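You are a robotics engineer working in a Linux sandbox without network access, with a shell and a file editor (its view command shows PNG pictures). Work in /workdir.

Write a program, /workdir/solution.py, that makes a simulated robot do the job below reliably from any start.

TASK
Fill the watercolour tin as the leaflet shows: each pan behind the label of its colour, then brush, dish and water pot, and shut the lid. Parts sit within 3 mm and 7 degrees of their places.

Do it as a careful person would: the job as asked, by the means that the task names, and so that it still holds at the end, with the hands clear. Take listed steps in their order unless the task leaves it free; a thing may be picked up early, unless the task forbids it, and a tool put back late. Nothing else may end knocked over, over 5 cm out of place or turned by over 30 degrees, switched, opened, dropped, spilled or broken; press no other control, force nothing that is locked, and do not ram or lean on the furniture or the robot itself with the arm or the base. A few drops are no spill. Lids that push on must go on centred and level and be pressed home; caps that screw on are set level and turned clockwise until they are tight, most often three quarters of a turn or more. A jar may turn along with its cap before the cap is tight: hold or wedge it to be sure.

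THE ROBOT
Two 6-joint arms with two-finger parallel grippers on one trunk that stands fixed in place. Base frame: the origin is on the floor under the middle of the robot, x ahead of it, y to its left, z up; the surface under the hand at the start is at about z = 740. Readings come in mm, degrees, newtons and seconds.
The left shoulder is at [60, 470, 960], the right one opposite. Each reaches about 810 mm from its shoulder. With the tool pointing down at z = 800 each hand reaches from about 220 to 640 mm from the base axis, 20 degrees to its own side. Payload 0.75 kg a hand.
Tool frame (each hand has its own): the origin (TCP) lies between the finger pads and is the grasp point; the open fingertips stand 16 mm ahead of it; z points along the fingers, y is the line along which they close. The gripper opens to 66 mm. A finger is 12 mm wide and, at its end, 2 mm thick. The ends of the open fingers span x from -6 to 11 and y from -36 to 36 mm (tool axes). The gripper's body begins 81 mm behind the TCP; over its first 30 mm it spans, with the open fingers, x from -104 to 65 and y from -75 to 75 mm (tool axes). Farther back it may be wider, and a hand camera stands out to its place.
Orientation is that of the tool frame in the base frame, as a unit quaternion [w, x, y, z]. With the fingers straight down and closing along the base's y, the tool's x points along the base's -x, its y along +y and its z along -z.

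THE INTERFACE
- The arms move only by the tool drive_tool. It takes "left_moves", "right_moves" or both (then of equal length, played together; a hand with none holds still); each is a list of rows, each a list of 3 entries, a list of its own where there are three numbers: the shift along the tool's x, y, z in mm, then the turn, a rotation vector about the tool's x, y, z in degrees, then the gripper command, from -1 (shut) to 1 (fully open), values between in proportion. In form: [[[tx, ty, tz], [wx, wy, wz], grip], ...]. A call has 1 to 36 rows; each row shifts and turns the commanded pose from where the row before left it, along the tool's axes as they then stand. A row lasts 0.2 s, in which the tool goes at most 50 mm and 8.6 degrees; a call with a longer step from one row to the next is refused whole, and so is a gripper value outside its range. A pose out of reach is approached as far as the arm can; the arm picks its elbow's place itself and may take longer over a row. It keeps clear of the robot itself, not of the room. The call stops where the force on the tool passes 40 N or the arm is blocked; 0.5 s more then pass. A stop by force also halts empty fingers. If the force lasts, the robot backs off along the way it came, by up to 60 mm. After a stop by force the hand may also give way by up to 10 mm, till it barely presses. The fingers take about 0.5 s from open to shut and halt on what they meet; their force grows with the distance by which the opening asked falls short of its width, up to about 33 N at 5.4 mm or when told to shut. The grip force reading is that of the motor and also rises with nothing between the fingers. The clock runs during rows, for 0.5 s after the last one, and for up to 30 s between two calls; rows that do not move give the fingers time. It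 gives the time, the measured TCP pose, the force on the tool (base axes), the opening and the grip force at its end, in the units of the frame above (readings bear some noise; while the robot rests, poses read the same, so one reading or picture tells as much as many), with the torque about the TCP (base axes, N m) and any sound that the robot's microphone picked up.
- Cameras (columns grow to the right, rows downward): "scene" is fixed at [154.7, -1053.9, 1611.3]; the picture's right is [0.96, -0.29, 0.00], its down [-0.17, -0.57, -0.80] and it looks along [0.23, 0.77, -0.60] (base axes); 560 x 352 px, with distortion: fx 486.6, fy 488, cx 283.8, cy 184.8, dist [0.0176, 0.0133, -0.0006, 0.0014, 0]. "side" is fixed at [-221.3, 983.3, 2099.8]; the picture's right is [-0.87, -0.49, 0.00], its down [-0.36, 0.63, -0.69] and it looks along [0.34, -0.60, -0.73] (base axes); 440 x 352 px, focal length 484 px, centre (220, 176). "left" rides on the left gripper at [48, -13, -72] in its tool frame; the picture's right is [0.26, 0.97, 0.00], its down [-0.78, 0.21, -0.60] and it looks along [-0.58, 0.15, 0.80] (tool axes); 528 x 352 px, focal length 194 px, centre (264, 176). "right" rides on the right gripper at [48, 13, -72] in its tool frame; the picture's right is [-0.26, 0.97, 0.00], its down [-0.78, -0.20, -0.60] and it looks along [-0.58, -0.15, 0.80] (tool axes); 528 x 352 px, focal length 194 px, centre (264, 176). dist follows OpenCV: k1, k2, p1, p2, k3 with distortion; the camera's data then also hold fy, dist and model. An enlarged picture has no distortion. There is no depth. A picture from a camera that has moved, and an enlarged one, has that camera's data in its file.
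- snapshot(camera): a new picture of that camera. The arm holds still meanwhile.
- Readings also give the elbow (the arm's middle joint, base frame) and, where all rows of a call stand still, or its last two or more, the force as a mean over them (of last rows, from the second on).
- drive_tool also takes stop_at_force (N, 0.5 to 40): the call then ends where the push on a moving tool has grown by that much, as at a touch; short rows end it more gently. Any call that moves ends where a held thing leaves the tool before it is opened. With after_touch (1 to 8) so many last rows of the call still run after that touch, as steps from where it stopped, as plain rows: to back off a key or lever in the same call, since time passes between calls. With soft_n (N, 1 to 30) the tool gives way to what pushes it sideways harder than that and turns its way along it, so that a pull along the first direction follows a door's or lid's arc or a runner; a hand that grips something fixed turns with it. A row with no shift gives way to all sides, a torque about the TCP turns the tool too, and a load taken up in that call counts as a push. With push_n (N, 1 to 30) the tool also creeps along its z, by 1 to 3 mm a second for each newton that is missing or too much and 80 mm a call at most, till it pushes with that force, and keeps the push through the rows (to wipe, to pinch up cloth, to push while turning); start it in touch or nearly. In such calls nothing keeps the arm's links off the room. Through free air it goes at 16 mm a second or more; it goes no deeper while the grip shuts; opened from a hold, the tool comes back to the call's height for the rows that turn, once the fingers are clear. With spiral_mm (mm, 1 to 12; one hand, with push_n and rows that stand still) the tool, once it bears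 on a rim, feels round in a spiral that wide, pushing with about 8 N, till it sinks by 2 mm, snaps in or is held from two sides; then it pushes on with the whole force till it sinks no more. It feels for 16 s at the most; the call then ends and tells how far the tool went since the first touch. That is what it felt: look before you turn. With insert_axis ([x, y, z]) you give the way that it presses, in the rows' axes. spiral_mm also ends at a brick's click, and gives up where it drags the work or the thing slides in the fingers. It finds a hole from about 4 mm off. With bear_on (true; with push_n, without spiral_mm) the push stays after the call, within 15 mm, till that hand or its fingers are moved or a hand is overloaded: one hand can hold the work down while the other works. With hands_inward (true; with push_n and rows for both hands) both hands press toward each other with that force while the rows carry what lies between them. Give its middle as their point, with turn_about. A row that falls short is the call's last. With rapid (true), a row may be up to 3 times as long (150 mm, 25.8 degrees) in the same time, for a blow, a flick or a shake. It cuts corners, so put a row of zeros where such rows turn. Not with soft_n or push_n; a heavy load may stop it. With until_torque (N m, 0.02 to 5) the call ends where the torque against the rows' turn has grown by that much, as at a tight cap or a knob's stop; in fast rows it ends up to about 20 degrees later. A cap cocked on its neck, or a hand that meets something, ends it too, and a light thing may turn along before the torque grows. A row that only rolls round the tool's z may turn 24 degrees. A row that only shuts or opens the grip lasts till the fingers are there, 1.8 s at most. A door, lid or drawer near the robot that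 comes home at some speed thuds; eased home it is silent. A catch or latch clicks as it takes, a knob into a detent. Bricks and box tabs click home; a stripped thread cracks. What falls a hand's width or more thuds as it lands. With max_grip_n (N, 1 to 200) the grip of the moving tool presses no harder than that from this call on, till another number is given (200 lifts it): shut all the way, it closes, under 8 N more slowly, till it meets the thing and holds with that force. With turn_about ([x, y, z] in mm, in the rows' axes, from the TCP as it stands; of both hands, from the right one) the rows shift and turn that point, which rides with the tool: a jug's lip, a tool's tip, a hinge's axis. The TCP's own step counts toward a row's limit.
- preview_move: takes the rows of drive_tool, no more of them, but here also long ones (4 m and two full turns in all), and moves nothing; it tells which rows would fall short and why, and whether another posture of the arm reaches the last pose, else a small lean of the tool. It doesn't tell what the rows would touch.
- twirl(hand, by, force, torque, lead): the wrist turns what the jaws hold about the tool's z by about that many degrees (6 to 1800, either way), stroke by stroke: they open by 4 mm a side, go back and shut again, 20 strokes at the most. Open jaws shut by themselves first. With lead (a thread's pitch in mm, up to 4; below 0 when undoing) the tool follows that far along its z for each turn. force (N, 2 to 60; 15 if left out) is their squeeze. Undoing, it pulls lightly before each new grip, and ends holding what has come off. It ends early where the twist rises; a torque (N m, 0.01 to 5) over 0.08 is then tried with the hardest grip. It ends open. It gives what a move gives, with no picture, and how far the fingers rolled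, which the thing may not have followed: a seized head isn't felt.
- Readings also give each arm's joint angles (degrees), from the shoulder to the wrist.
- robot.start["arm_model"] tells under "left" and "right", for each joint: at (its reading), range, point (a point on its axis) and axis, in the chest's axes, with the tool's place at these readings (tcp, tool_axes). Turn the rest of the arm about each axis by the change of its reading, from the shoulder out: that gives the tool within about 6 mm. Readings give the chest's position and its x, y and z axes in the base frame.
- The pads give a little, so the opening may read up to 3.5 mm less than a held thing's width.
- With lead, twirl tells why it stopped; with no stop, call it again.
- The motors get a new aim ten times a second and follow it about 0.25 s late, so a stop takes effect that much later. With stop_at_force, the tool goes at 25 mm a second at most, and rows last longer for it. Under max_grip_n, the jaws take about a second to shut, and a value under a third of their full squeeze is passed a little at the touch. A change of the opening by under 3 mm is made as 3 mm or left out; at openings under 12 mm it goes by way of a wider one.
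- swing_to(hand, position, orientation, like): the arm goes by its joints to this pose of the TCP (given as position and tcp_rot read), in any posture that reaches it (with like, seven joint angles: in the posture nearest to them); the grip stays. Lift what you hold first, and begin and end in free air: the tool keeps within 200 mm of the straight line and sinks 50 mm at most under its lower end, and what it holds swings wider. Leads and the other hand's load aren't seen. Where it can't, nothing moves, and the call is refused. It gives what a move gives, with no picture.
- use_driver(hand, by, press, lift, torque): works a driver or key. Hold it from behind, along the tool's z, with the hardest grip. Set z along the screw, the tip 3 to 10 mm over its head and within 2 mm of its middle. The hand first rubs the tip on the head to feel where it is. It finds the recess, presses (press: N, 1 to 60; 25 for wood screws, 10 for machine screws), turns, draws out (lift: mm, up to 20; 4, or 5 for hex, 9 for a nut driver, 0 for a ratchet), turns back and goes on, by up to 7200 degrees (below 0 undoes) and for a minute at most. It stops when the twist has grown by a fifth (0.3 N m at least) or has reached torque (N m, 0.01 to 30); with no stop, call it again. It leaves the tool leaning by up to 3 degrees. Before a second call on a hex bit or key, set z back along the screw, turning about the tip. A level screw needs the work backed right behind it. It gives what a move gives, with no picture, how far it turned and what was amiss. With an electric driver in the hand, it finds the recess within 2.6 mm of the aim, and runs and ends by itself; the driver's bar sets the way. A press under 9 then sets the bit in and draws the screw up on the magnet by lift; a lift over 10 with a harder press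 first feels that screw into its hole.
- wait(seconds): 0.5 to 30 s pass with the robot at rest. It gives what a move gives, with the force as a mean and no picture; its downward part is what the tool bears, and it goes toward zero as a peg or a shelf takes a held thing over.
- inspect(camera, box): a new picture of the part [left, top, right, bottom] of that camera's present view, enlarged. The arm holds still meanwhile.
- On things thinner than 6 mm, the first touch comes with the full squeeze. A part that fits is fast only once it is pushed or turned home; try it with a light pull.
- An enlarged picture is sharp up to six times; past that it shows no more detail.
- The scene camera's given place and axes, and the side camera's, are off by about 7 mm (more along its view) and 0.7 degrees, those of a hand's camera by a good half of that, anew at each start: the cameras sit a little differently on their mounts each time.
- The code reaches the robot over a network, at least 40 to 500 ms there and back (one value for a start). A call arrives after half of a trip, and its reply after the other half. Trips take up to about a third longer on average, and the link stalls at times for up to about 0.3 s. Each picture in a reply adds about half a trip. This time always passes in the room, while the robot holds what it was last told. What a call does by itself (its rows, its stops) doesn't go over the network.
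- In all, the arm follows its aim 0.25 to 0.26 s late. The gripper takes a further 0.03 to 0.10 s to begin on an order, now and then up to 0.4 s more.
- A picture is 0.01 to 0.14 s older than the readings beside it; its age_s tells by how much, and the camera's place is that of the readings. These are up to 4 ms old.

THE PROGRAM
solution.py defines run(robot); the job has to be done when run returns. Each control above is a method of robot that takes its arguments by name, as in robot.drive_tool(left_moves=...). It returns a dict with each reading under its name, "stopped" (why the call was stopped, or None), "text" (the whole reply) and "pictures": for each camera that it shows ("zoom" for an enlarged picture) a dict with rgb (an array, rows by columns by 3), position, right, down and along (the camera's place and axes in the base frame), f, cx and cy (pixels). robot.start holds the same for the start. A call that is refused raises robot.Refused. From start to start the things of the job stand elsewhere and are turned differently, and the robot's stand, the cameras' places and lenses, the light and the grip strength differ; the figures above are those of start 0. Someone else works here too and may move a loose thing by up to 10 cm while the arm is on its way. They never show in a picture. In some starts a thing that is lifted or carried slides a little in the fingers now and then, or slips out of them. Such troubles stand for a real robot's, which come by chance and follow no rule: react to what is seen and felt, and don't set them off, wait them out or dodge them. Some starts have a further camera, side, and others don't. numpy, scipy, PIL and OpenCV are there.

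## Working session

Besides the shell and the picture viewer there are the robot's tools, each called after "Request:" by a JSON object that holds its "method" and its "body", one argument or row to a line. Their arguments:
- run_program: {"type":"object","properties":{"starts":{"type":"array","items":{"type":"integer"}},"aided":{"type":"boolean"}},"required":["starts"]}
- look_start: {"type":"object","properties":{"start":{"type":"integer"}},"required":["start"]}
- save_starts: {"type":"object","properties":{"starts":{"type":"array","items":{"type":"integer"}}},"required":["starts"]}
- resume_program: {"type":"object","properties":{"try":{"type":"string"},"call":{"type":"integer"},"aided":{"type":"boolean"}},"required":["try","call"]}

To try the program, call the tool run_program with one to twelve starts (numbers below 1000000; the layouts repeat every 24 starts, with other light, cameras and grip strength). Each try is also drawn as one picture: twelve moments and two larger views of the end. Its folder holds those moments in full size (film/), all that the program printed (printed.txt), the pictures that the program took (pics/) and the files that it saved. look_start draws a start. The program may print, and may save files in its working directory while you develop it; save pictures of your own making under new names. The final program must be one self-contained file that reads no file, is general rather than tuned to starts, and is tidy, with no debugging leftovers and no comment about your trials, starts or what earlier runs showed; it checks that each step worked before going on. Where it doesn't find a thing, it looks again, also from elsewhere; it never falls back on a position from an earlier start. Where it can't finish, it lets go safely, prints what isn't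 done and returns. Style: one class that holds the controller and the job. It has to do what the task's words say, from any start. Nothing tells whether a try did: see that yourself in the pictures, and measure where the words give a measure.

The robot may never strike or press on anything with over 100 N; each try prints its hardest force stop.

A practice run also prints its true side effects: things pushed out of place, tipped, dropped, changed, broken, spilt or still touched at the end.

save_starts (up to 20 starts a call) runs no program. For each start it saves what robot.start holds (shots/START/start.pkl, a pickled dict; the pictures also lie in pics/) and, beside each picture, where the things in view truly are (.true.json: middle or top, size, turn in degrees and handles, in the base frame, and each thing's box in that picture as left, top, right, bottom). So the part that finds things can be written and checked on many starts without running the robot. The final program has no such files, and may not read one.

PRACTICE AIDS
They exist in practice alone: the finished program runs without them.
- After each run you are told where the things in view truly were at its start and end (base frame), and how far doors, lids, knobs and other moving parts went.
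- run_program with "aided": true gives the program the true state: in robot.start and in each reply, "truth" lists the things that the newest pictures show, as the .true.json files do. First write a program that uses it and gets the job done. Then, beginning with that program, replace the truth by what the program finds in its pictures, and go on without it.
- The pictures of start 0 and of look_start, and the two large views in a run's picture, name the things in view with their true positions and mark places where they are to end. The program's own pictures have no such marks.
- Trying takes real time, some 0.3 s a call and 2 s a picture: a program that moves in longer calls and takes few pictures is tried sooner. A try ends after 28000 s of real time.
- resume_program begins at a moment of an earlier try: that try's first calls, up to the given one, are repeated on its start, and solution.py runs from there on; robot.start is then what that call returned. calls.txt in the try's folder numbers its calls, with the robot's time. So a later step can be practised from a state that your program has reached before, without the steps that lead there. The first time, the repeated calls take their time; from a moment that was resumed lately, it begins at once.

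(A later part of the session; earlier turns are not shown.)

View /workdir/pics/m.png

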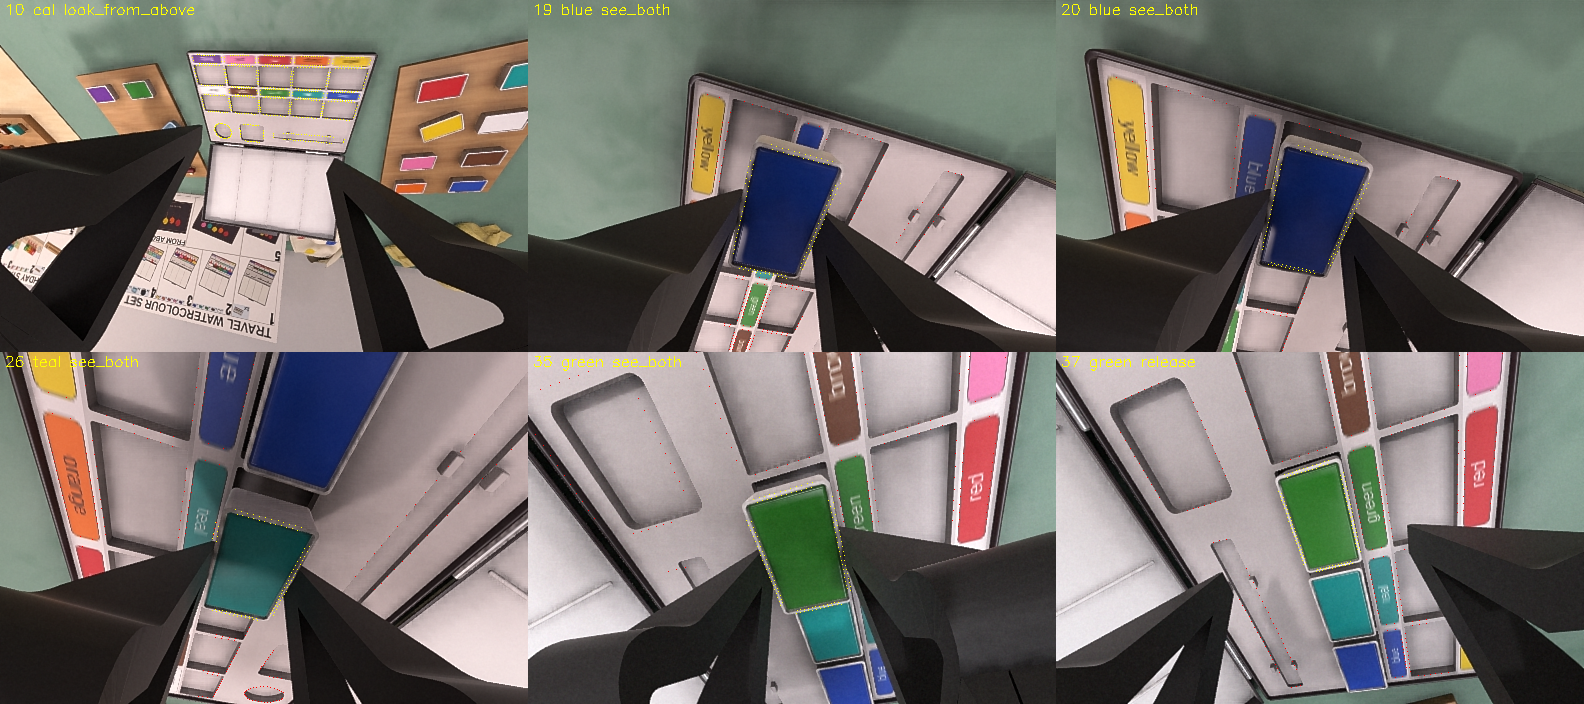

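```bash
cd /workdir; ls; wc -l job.py; sed -n 1,420p job.py
```

```text
__pycache__
an1.py
an2.py
an3.py
brush.py
cams.py
det.py
det2.py
dev
devbase.py
devrun.py
dry.py
fing0.py
fing1.py
fing2.py
job.py
lagan.py
ld.py
lib.py
model0.py
model1.py
mont.py
pan0.py
pan1.py
pics
reach.py
runs
scale.py
shots
show.py
solution.py
start0
tab.py
tin0.py
tindata.pkl
top.py
vis.py
1016 job.py
"""Fills the watercolour tin with its ten pans, brush, dish and water pot, and shuts the lid.

Poses are 4 x 4 matrices in mm and degrees. A hand's frame lies between its fingertips, a part's in the middle
of its top, and the tin's in the middle of its insert, with x along the rows and y toward the hinge.
An edge model is an array of rows: a point, the edge's direction there, and the direction to its brighter side.
"""
from itertools import product
from types import SimpleNamespace

import cv2
import numpy as np
from numpy.linalg import inv, norm
from scipy.optimize import least_squares, linear_sum_assignment
from scipy.spatial.transform import Rotation


def turn(vector):
    return Rotation.from_rotvec(np.radians(vector)).as_matrix()


def turn_of(matrix):
    return np.degrees(Rotation.from_matrix(matrix[:3, :3]).as_rotvec())


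def frame(place=(0, 0, 0), rotation=None):
    pose = np.eye(4)
    pose[:3, 3] = place
    if rotation is not None:
        pose[:3, :3] = rotation
    return pose


def level(place, yaw):
    return frame(place, turn([0, 0, yaw]))


def yaw_of(pose):
    return np.degrees(np.arctan2(pose[1, 0], pose[0, 0]))


def tilt_of(pose):
    return np.degrees(np.arccos(min(abs(pose[2, 2]), 1)))


def raised(pose, height):
    return frame([0, 0, height]) @ pose


def carry(pose, points):
    return np.asarray(points, float) @ pose[:3, :3].T + pose[:3, 3]


def gap(a, b):
    return norm(a[:3, 3] - b[:3, 3]), norm(turn_of(inv(a) @ b))


def blend(a, b, share):
    return frame(a[:3, 3] + share * (b[:3, 3] - a[:3, 3]), a[:3, :3] @ turn(share * turn_of(inv(a) @ b)))


def between(a, b, step, angle=8.):
    count = int(max(np.array(gap(a, b)) / [step, angle])) + 1
    return [blend(a, b, (k + 1) / count) for k in range(count)]


def pointing_down(yaw, lean=0, roll=0):
    """A hand's rotation; it leans toward the side of its camera and rolls toward a finger."""
    return turn([0, 0, yaw]) @ turn([roll, 0, 0]) @ np.diag([-1., 1, -1]) @ turn([0, -lean, 0])


def lattice(xs, ys, zs):
    return np.array(list(product(xs, ys, zs)), float)


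def corners(length, width, height):
    return lattice((-length / 2, length / 2), (-width / 2, width / 2), (0, -height))


def distance_to_box(points, pose, size):
    beyond = np.abs(carry(inv(pose), points) + [0, 0, size[2] / 2]) - np.array(size) / 2
    return (norm(beyond.clip(0), axis=1) + beyond.max(1).clip(None, 0)).min()


def line(a, b, bright, count, margin=.1):
    a, b = np.array(a, float), np.array(b, float)
    points = a + np.linspace(margin, 1 - margin, count)[:, None] * (b - a)
    return np.hstack([points, np.tile(np.r_[(b - a) / norm(b - a), bright], (count, 1))])


def rectangle(x, y, length, width, out, counts=(10, 6), margin=.12):
    a, b = length / 2, width / 2
    return np.vstack([edge for s in (-1, 1) for edge in (
        line([x - a, y + s * b, 0], [x + a, y + s * b, 0], [0, s * out, 0], counts[0], margin),
        line([x + s * a, y - b, 0], [x + s * a, y + b, 0], [s * out, 0, 0], counts[1], 1.4 * margin))])


def circle(x, y, radius, count=36):
    a = np.arange(count) * 2 * np.pi / count
    c, s, zero = np.cos(a), np.sin(a), 0 * a
    return np.c_[x + radius * c, y + radius * s, zero, -s, c, zero, c, s, zero]


def pot_edges(eye):
    edges = circle(0, 0, 16, 96)
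    edges[edges[:, 6:8] @ eye[:2] > 16, 2] = -5
    return edges


def brush_edges(eye):
    around = np.arctan2(eye[1], eye[2] + 6)
    edges = []
    for s in (-1, 1):
        out = np.array([0, s * np.cos(around), -s * np.sin(around)])
        edges.append(line(5.2 * out + [-60, 0, -6], 5.7 * out + [36, 0, -6], out, 40, .04))
    for x, radius, bright, count in ((35.7, 4.6, 1, 14), (45.7, 3.2, -1, 24), (-59.5, 4.8, -1, 14)):
        a = around + np.linspace(-.9, .9, count)
        c, s, zero = np.cos(a), np.sin(a), 0 * a
        edges.append(np.c_[zero + x, radius * s, radius * c - 6, zero, c, -s, zero + bright, zero, zero])
    return np.vstack(edges)


def sample(image, pixels):
    flat = (pixels.reshape(-1, 2) - .5).astype('f4')
    padded = np.concatenate([flat, np.zeros((-len(flat) % 4096, 2), 'f4')]).reshape(-1, 4096, 2)
    values = cv2.remap(image, padded, None, cv2.INTER_LINEAR, borderValue=(np.nan,) * 4)
    return values.reshape((-1,) + image.shape[2:])[:len(flat)].reshape(pixels.shape[:-1] + image.shape[2:])


def chroma(rgb):
    log = np.log(np.asarray(rgb, 'f4') + 15)
    return np.stack([log[..., 0] - log[..., 1], log[..., 2] - (log[..., 0] + log[..., 1]) / 2], -1)


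def colour_misfit(seen, paint):
    """How badly a paint explains a seen colour, allowing for the strength of the light and for glare."""
    light, glare = np.meshgrid(np.geomspace(.45, 2, 15), np.linspace(0, 1, 40) ** 2)
    shown = 255 * (light[..., None] * (np.array(paint) / 255) ** 2.2 + glare[..., None]) ** (1 / 2.2)
    return (norm(shown - seen, axis=2) + 14 * glare + 8 * np.abs(np.log(light))).min()


TABLE, BOARD, INSERT, TRAVEL = 740., 749., 750.3, 790.
REACH = 585.
TIPS = frame([3.9, 0, 14.4])
JOINTS = [0, 1, 3, 4, 5, 6]
FINGER = np.array([[x, y, -z] for z, y, back, front in (
    (0, 0, -5, 5), (0, 2, -5, 5), (7, 5, -7, 6), (14, 8, -10, 8), (25, 13, -15, 10), (45, 23, -24, 14))
    for x in (back, 0, front)], float)
BODY = np.vstack([lattice((-32, 0, 32), range(-75, 76, 15), (-95, -125)),
                  lattice(range(-104, -32, 15), range(-40, 41, 20), (-95, -125)),
                  lattice((35, 50, 65), range(-30, 31, 15), (-80, -110))])

COLOURS = dict(blue=(45, 75, 170), teal=(35, 150, 148), green=(70, 165, 65), brown=(100, 65, 45),
               white=(210, 212, 214), yellow=(222, 196, 40), orange=(218, 104, 37), red=(185, 52, 56),
               pink=(225, 118, 168), purple=(122, 72, 178))
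WELLS = {name: ((i % 5 - 2) * 50.9, (-1.8, -46.8)[i // 5]) for i, name in enumerate(COLOURS)}
SLOTS = dict(WELLS, brush=(-60.1, 51.8), dish=(42.1, 51.8), pot=(99.2, 51.8))
TIN_EDGES = np.vstack([rectangle(x, y, 48.2, 29.2, 1) for x, y in WELLS.values()]
                      + [rectangle(x, y - 22.57, 45.7, 10.87, 1, (10, 2), .2)
                         for name, (x, y) in WELLS.items() if name != 'white']
                      + [rectangle(*SLOTS['brush'], 122.6, 12.9, 1, (20, 3), .15),
                         rectangle(*SLOTS['dish'], 45.2, 35.3, 1, margin=.2), circle(*SLOTS['pot'], 16.5)])
TIN_PAINT = np.array(
    [[x + dx, y - 22.57 + dy, 0, *COLOURS[name]] for name, (x, y) in WELLS.items()
     for dx in (-19, -14, 14, 19) for dy in (-3, 3)]
    + [[x + dx, y + dy, 0, 200, 200, 200] for x, y in WELLS.values()
       for dx, dy in ((-14, -15.5), (14, -15.5), (25.4, -22.5), (25.4, 0))]
    + [[x, y, 0, 200, 200, 200] for x in range(-120, 121, 20) for y in (20, 30, 72)], float)
TIN_WALLS = ([(frame([0, y, 3.7]), (264, 3, 14)) for y in (-78, 78)]
             + [(frame([x, 0, 3.7]), (3, 159, 14)) for x in (-130.5, 130.5)])
HINGE = (0, 79, 3.7)
LID_OPEN, LID_SIZE = 135, (264, 166, 17.5)
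RIM = rectangle(0, 0, 47.35, 28.2, -1, (20, 12)), rectangle(0, 0, 44.9, 25.75, 1, (20, 12))
HALF_TURNS = [level((0, 0, 0), yaw) for yaw in (0, 180)]
QUARTER_TURNS = [level((0, 0, 0), yaw) for yaw in (0, 180, 90, 270)]
ALL_TURNS = [level((0, 0, 0), yaw) for yaw in range(0, 360, 30)]
ROLLS = [frame([0, 0, -6], turn([roll, 0, 0])) @ frame([0, 0, 6]) for roll in (0, 10, -10, 20, -20, 30, -30)]

# top: usual height when loose; seat: height of the top over the insert when home; grip: where the fingertips go;
# sides: the ways it can be taken; alike: the turns that leave it looking the same; patch: where its colour shows.
PAN = SimpleNamespace(
    size=(47, 28, 14), top=BOARD + 12, seat=7.7, grip=(0, 0, -7.5), sides=QUARTER_TURNS, alike=HALF_TURNS, period=180,
    edges=lambda eye: np.vstack(RIM), tone=lambda rgb: rgb.min(2), patch=lattice(range(-16, 17, 4), (-8, 0, 8), (-1,)))
PALE_PAN = SimpleNamespace(**dict(vars(PAN), edges=lambda eye: RIM[0]))
DISH = SimpleNamespace(
    size=(44, 34.4, 15), top=BOARD + 13, seat=8.7, grip=(0, 0, -7.5), sides=QUARTER_TURNS, alike=HALF_TURNS,
    period=180, edges=lambda eye: rectangle(0, 0, 44.3, 34.5, -1, (28, 20), .15),
    tone=lambda rgb: (rgb @ [-.7, 0, 1] + 60).clip(0), patch=lattice(range(-18, 19, 4), (-13, 0, 13), (0,)))
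POT = SimpleNamespace(
    size=(32, 32, 19), top=BOARD + 17, seat=12.7, grip=(0, 0, -8), sides=ALL_TURNS, alike=ALL_TURNS, period=1,
    edges=pot_edges, tone=lambda rgb: rgb.max(2), patch=lattice(range(-9, 10, 3), (-9, 0, 9), (0,)))
BRUSH = SimpleNamespace(
    size=(120, 12, 12), top=BOARD + 16, seat=7.5, grip=(-3, 0, -8.5), alike=ROLLS, period=360, edges=brush_edges,
    sides=[roll @ side for roll in ROLLS[:5] for side in HALF_TURNS],
    tone=lambda rgb: 150 * (rgb[..., 1] + 8.) / (rgb[..., 0] + 8.), patch=lattice(range(-50, 31, 8), (-2, 0, 2), (-1,)))
PARTS = ([(name, PAN, paint) for name, paint in COLOURS.items()]
         + [('brush', BRUSH, (135, 52, 60)), ('dish', DISH, (130, 170, 205)), ('pot', POT, (70, 73, 77))])


class Trouble(Exception):
    """A step did not work out."""


class Job:
    def __init__(self, robot):
        self.robot = robot
        self.random = np.random.default_rng(0)
        self.arms = [self.make_arm(name, side) for name, side in (('left', 1), ('right', -1))]
        self.arm = None
        self.tin = level([450, -30, INSERT], -90)
        self.surveyed = self.mat = None
        self.shut = False
        self.parts = [SimpleNamespace(name=name, kind=kind, paint=paint, slot=frame([*SLOTS[name], kind.seat]),
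                                      pose=None, colour=None, last=None, ghosts=[], seated=False, relays=0)
                      for name, kind, paint in PARTS]

    # Kinematics

    def make_arm(self, name, side):
        start = self.robot.start
        model, chest = start['arm_model'][name], np.array(start['chest position'])
        axes = np.array(model['axis'])[JOINTS]
        arm = SimpleNamespace(
            name=name, side=side, axes=axes / norm(axes, axis=1)[:, None],
            points=np.array(model['point'])[JOINTS] + chest, zero=np.array(model['at'])[JOINTS],
            limits=np.array(model['range'])[JOINTS],
            home=frame(model['tcp'] + chest, Rotation.from_matrix(np.array(model['tool_axes']).T).as_matrix()),
            offset=np.zeros(6), white=np.full(3, 200.), grip=1., part=None, hold=None, parked=False,
            lag=np.array([[.1, 1., .85, .12, .2, .2], [-.1, -.3, -.15, -.12, -.2, -.2]]))
        self.read(arm, start)
        picture = start['pictures'][name]
        axes = Rotation.from_matrix(np.c_[picture['right'], picture['down'], picture['along']]).as_matrix()
        arm.eye = inv(arm.tool @ TIPS) @ frame(picture['position'], axes)
        return arm

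    @staticmethod
    def forward(arm, joints):
        pose, columns = np.eye(4), []
        for axis, point, spin in zip(arm.axes, arm.points, turn(arm.axes * (joints - arm.zero)[:, None])):
            columns.append((pose[:3, :3] @ axis, carry(pose, point)))
            pose = pose @ frame(point - spin @ point, spin)
        pose = pose @ arm.home
        axes, points = np.array(columns).transpose(1, 0, 2)
        return pose, np.vstack([np.radians(np.cross(axes, pose[:3, 3] - points)).T, axes.T])

    def inverse(self, arm, tool, joints):
        for _ in range(40):
            pose, jacobian = self.forward(arm, joints)
            error = np.r_[tool[:3, 3] - pose[:3, 3], turn_of(tool @ inv(pose))]
            if norm(error) < .003:
                return joints
            step = np.linalg.solve(jacobian.T @ jacobian + 1e-3 * np.eye(6), jacobian.T @ error)
            joints = joints + step * min(1, 20 / np.abs(step).max())
        raise Trouble('a pose is out of reach')

    def hand(self, arm, joints=None):
        """Where the fingertips truly are at these joint readings."""
        return self.forward(arm, (arm.joints if joints is None else joints) + arm.offset)[0] @ TIPS

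    def joints_for(self, arm, hand, near=None):
        if near is None:
            towards = hand[:3, 3] - arm.points[1]
            waist = -arm.side * np.degrees(np.arctan2(towards[1], towards[0]))
            near = np.array([waist, 25, 70, 0, 75, (arm.side * yaw_of(hand) + waist) % 360 - 180])
        return self.inverse(arm, hand @ inv(TIPS), near + arm.offset) - arm.offset

    @staticmethod
    def wrist(arm, hand):
        """From the shoulder to the wrist."""
        return carry(hand, [0, 0, -200] - TIPS[:3, 3]) - arm.points[1]

    def reaches(self, arm, hand, limit=REACH):
        if not 280 < norm(self.wrist(arm, hand)) < limit:
            return False
        try:
            joints = self.joints_for(arm, hand)
        except Trouble:
            return False
        return (joints > arm.limits[:, 0] + 10).all() and (joints < arm.limits[:, 1] - 10).all()

    def within_reach(self, arm, hand):
        wrist = self.wrist(arm, hand)
        share = np.sqrt(max((REACH + 8) ** 2 - wrist[2] ** 2, 0)) / norm(wrist[:2])
        return frame([*(wrist[:2] * min(share - 1, 0)), 0]) @ hand

    # Moving

    def read(self, arm, reply):
        arm.tool = frame(reply[arm.name + '_position'],
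                         Rotation.from_quat(np.roll(reply[arm.name + '_tcp_rot'], -1)).as_matrix())
        arm.joints = self.inverse(arm, arm.tool, np.array(reply[arm.name + '_joint angles'])[JOINTS])
        arm.opening = reply[arm.name + '_opening']

    def anchor(self, arm):
        """Sets the commanded pose, which is not reported, to a known one."""
        quaternion = np.roll(Rotation.from_matrix(arm.tool[:3, :3]).as_quat(), 1)
        arm.command = arm.tool
        try:
            self.read(arm, self.robot.swing_to(hand=arm.name, position=arm.tool[:3, 3].tolist(),
                                               orientation=quaternion.tolist(),
                                               like=np.insert(arm.joints, 2, 0).tolist()))
        except self.robot.Refused:
            self.read(arm, self.robot.wait(seconds=.5))

    def drive(self, arm, commands, rest=0):
        rows = []
        for command in commands:
            for pose in between(arm.command, command, 49, 8.5):
                step = inv(arm.command) @ pose
                rows.append([step[:3, 3].tolist(), turn_of(step).tolist(), arm.grip])
                arm.command = pose
        rows += [[[0, 0, 0], [0, 0, 0], arm.grip]] * rest
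        for first in range(0, len(rows), 36):
            reply = self.robot.drive_tool(**{arm.name + '_moves': rows[first:first + 36]})
            self.read(arm, reply)
            if reply['stopped']:
                raise Trouble('the %s arm was stopped: %s' % (arm.name, reply['stopped']))

    def aim(self, arm, joints, way):
        """The command that brings the joints there against sag and friction, moving each the given way."""
        wrist = self.wrist(arm, self.hand(arm, joints))
        backward, forward = arm.lag + np.outer([.0029, .0013], [0, norm(wrist[:2]), 0, 0, 0, 0])
        return self.forward(arm, joints - (backward + forward) / 2 - way * (forward - backward) / 2)[0]

    def move(self, arm, *goals, step=35.):
        pose, joints, commands = self.hand(arm), arm.joints, []
        for goal in goals:
            for pose in between(pose, goal, step):
                wanted = self.joints_for(arm, pose, joints)
                way, joints = np.clip((wanted - joints) / .2, -1, 1), wanted
                commands.append(self.aim(arm, joints, way))
        self.drive(arm, commands + [commands[-1], self.aim(arm, joints, 0)])
        if gap(self.hand(arm), pose)[0] > 25:
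            raise Trouble('the %s arm did not arrive' % arm.name)

    def ease(self, arm, goal, learn=.3):
        """A short, exact move that ends slowly. Returns by how much it missed."""
        joints = self.joints_for(arm, goal, arm.joints)
        way = np.clip((joints - arm.joints) / .04, -1, 1)
        start, end = arm.command, self.aim(arm, joints, way)
        count = 7 + int(gap(start, end)[0] / 15)
        shares = 1 - (1 - np.arange(1, count + 2).clip(0, count) / count) ** 2.5
        self.drive(arm, [blend(start, end, s) for s in shares] + [self.aim(arm, joints, 0)])
        moved = np.flatnonzero(np.abs(way) == 1)
        arm.lag[(way[moved] > 0).astype(int), moved] += learn * (arm.joints - joints)[moved].clip(-.6, .6)
        return (self.hand(arm) - goal)[:3, 3]

    def set_opening(self, arm, opening, rest=3):
        arm.grip = float(np.clip(opening / 33 - 1, -1, 1))
        self.drive(arm, [], rest)

    def lid(self, angle):
        """The middle of the lid's outer face."""
        return self.tin @ frame(HINGE, turn([-angle, 0, 0])) @ frame([0, -LID_SIZE[1] / 2, LID_SIZE[2]])

    @staticmethod
    def hull(hand, opening):
        finger = FINGER + [0, opening / 2, 0]
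        return carry(hand, np.vstack([finger, finger * [1, -1, 1], BODY]))

    def travel(self, arm, goal):
        """Goes to a pose as low as the open lid allows, so that a part that slips has not far to fall."""
        self.engage(arm)
        start = self.hand(arm)
        spin = self.hand(arm, (arm.joints + self.joints_for(arm, goal)) / 2)[:3, :3]
        routes = []
        for height, detour in ((0, 0), (0, 60), (50, 0), (50, 60), (110, 0), (150, 60)):
            first, last = (raised(pose, max(TRAVEL + height - pose[2, 3], 0)) for pose in (start, goal))
            middle = frame((first + last)[:3, 3] / 2 - detour * self.tin[:3, 1], spin)
            route = [self.within_reach(arm, pose) for pose in (first, middle, last)] + [goal]
            room = min(self.room_by_lid(arm, pose) for a, b in zip(route[:2], route[1:]) for pose in between(a, b, 15))
            routes.append((min(room, 25, self.room_by_lid(arm, goal) - 1), -len(routes), route))
        self.move(arm, *max(routes)[2])

    def room_by_lid(self, arm, hand):
        points = self.hull(hand, arm.opening)
        if arm.part:
            points = np.vstack([points, carry(hand @ arm.hold, corners(*arm.part.kind.size))])
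        return distance_to_box(points, self.lid(LID_OPEN), LID_SIZE)

    def engage(self, arm):
        for other in self.arms:
            if other is not arm and not other.parked:
                self.park(other)
        self.arm, arm.parked = arm, False

    def park(self, arm):
        self.arm = arm
        start, goal = self.hand(arm), frame([330, 450 * arm.side, 960], pointing_down(0))
        first = self.within_reach(arm, raised(start, max(900 - start[2, 3], 0)))
        spin = self.hand(arm, (arm.joints + self.joints_for(arm, goal)) / 2)[:3, :3]
        self.move(arm, first, self.within_reach(arm, frame((first + goal)[:3, 3] / 2, spin)), goal)
        arm.parked = True

    def nearest_arm(self, place):
        return min(self.arms, key=lambda arm: norm(place - arm.points[1]))

    # Pictures

    def look(self, arm, target=None, zoom=2.):
        if target is None:
            picture = self.robot.snapshot(camera=arm.name)['pictures'][arm.name]
        else:
            whole = self.robot.start['pictures'][arm.name]
            size = np.array(whole['rgb'].shape[1::-1])
            point = carry(inv(self.hand(arm) @ arm.eye), target)
            middle = point[:2] / point[2] * whole['f'] + size / 2
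            corner = np.clip(middle - size / zoom / 2, 0, size - size / zoom)
            box = np.r_[corner, corner + size / zoom].round().astype(int).tolist()
            picture = self.robot.inspect(camera=arm.name, box=box)['pictures']['zoom']
        hand = self.hand(arm)
        return SimpleNamespace(rgb=picture['rgb'], f=picture['f'], centre=np.array([picture['cx'], picture['cy']]),
                               hand=hand, camera=hand @ arm.eye, opening=arm.opening, white=arm.white)

    def look_from_above(self, arm, target, distance, yaw, zoom=None, least_lean=0):
        sight = arm.eye[:3, :3] @ [0, -.55, 1]
        axis = np.cross(target - arm.points[1], [0, 0, 1])
        for lean in range(least_lean, 52, 3):
            rotation = turn(lean * axis / norm(axis)) @ pointing_down(yaw)
            pose = frame(target - rotation @ (arm.eye[:3, 3] + distance * sight / norm(sight)), rotation)
            if self.reaches(arm, pose, REACH - 10) and self.room_by_lid(arm, pose) > 15:
```

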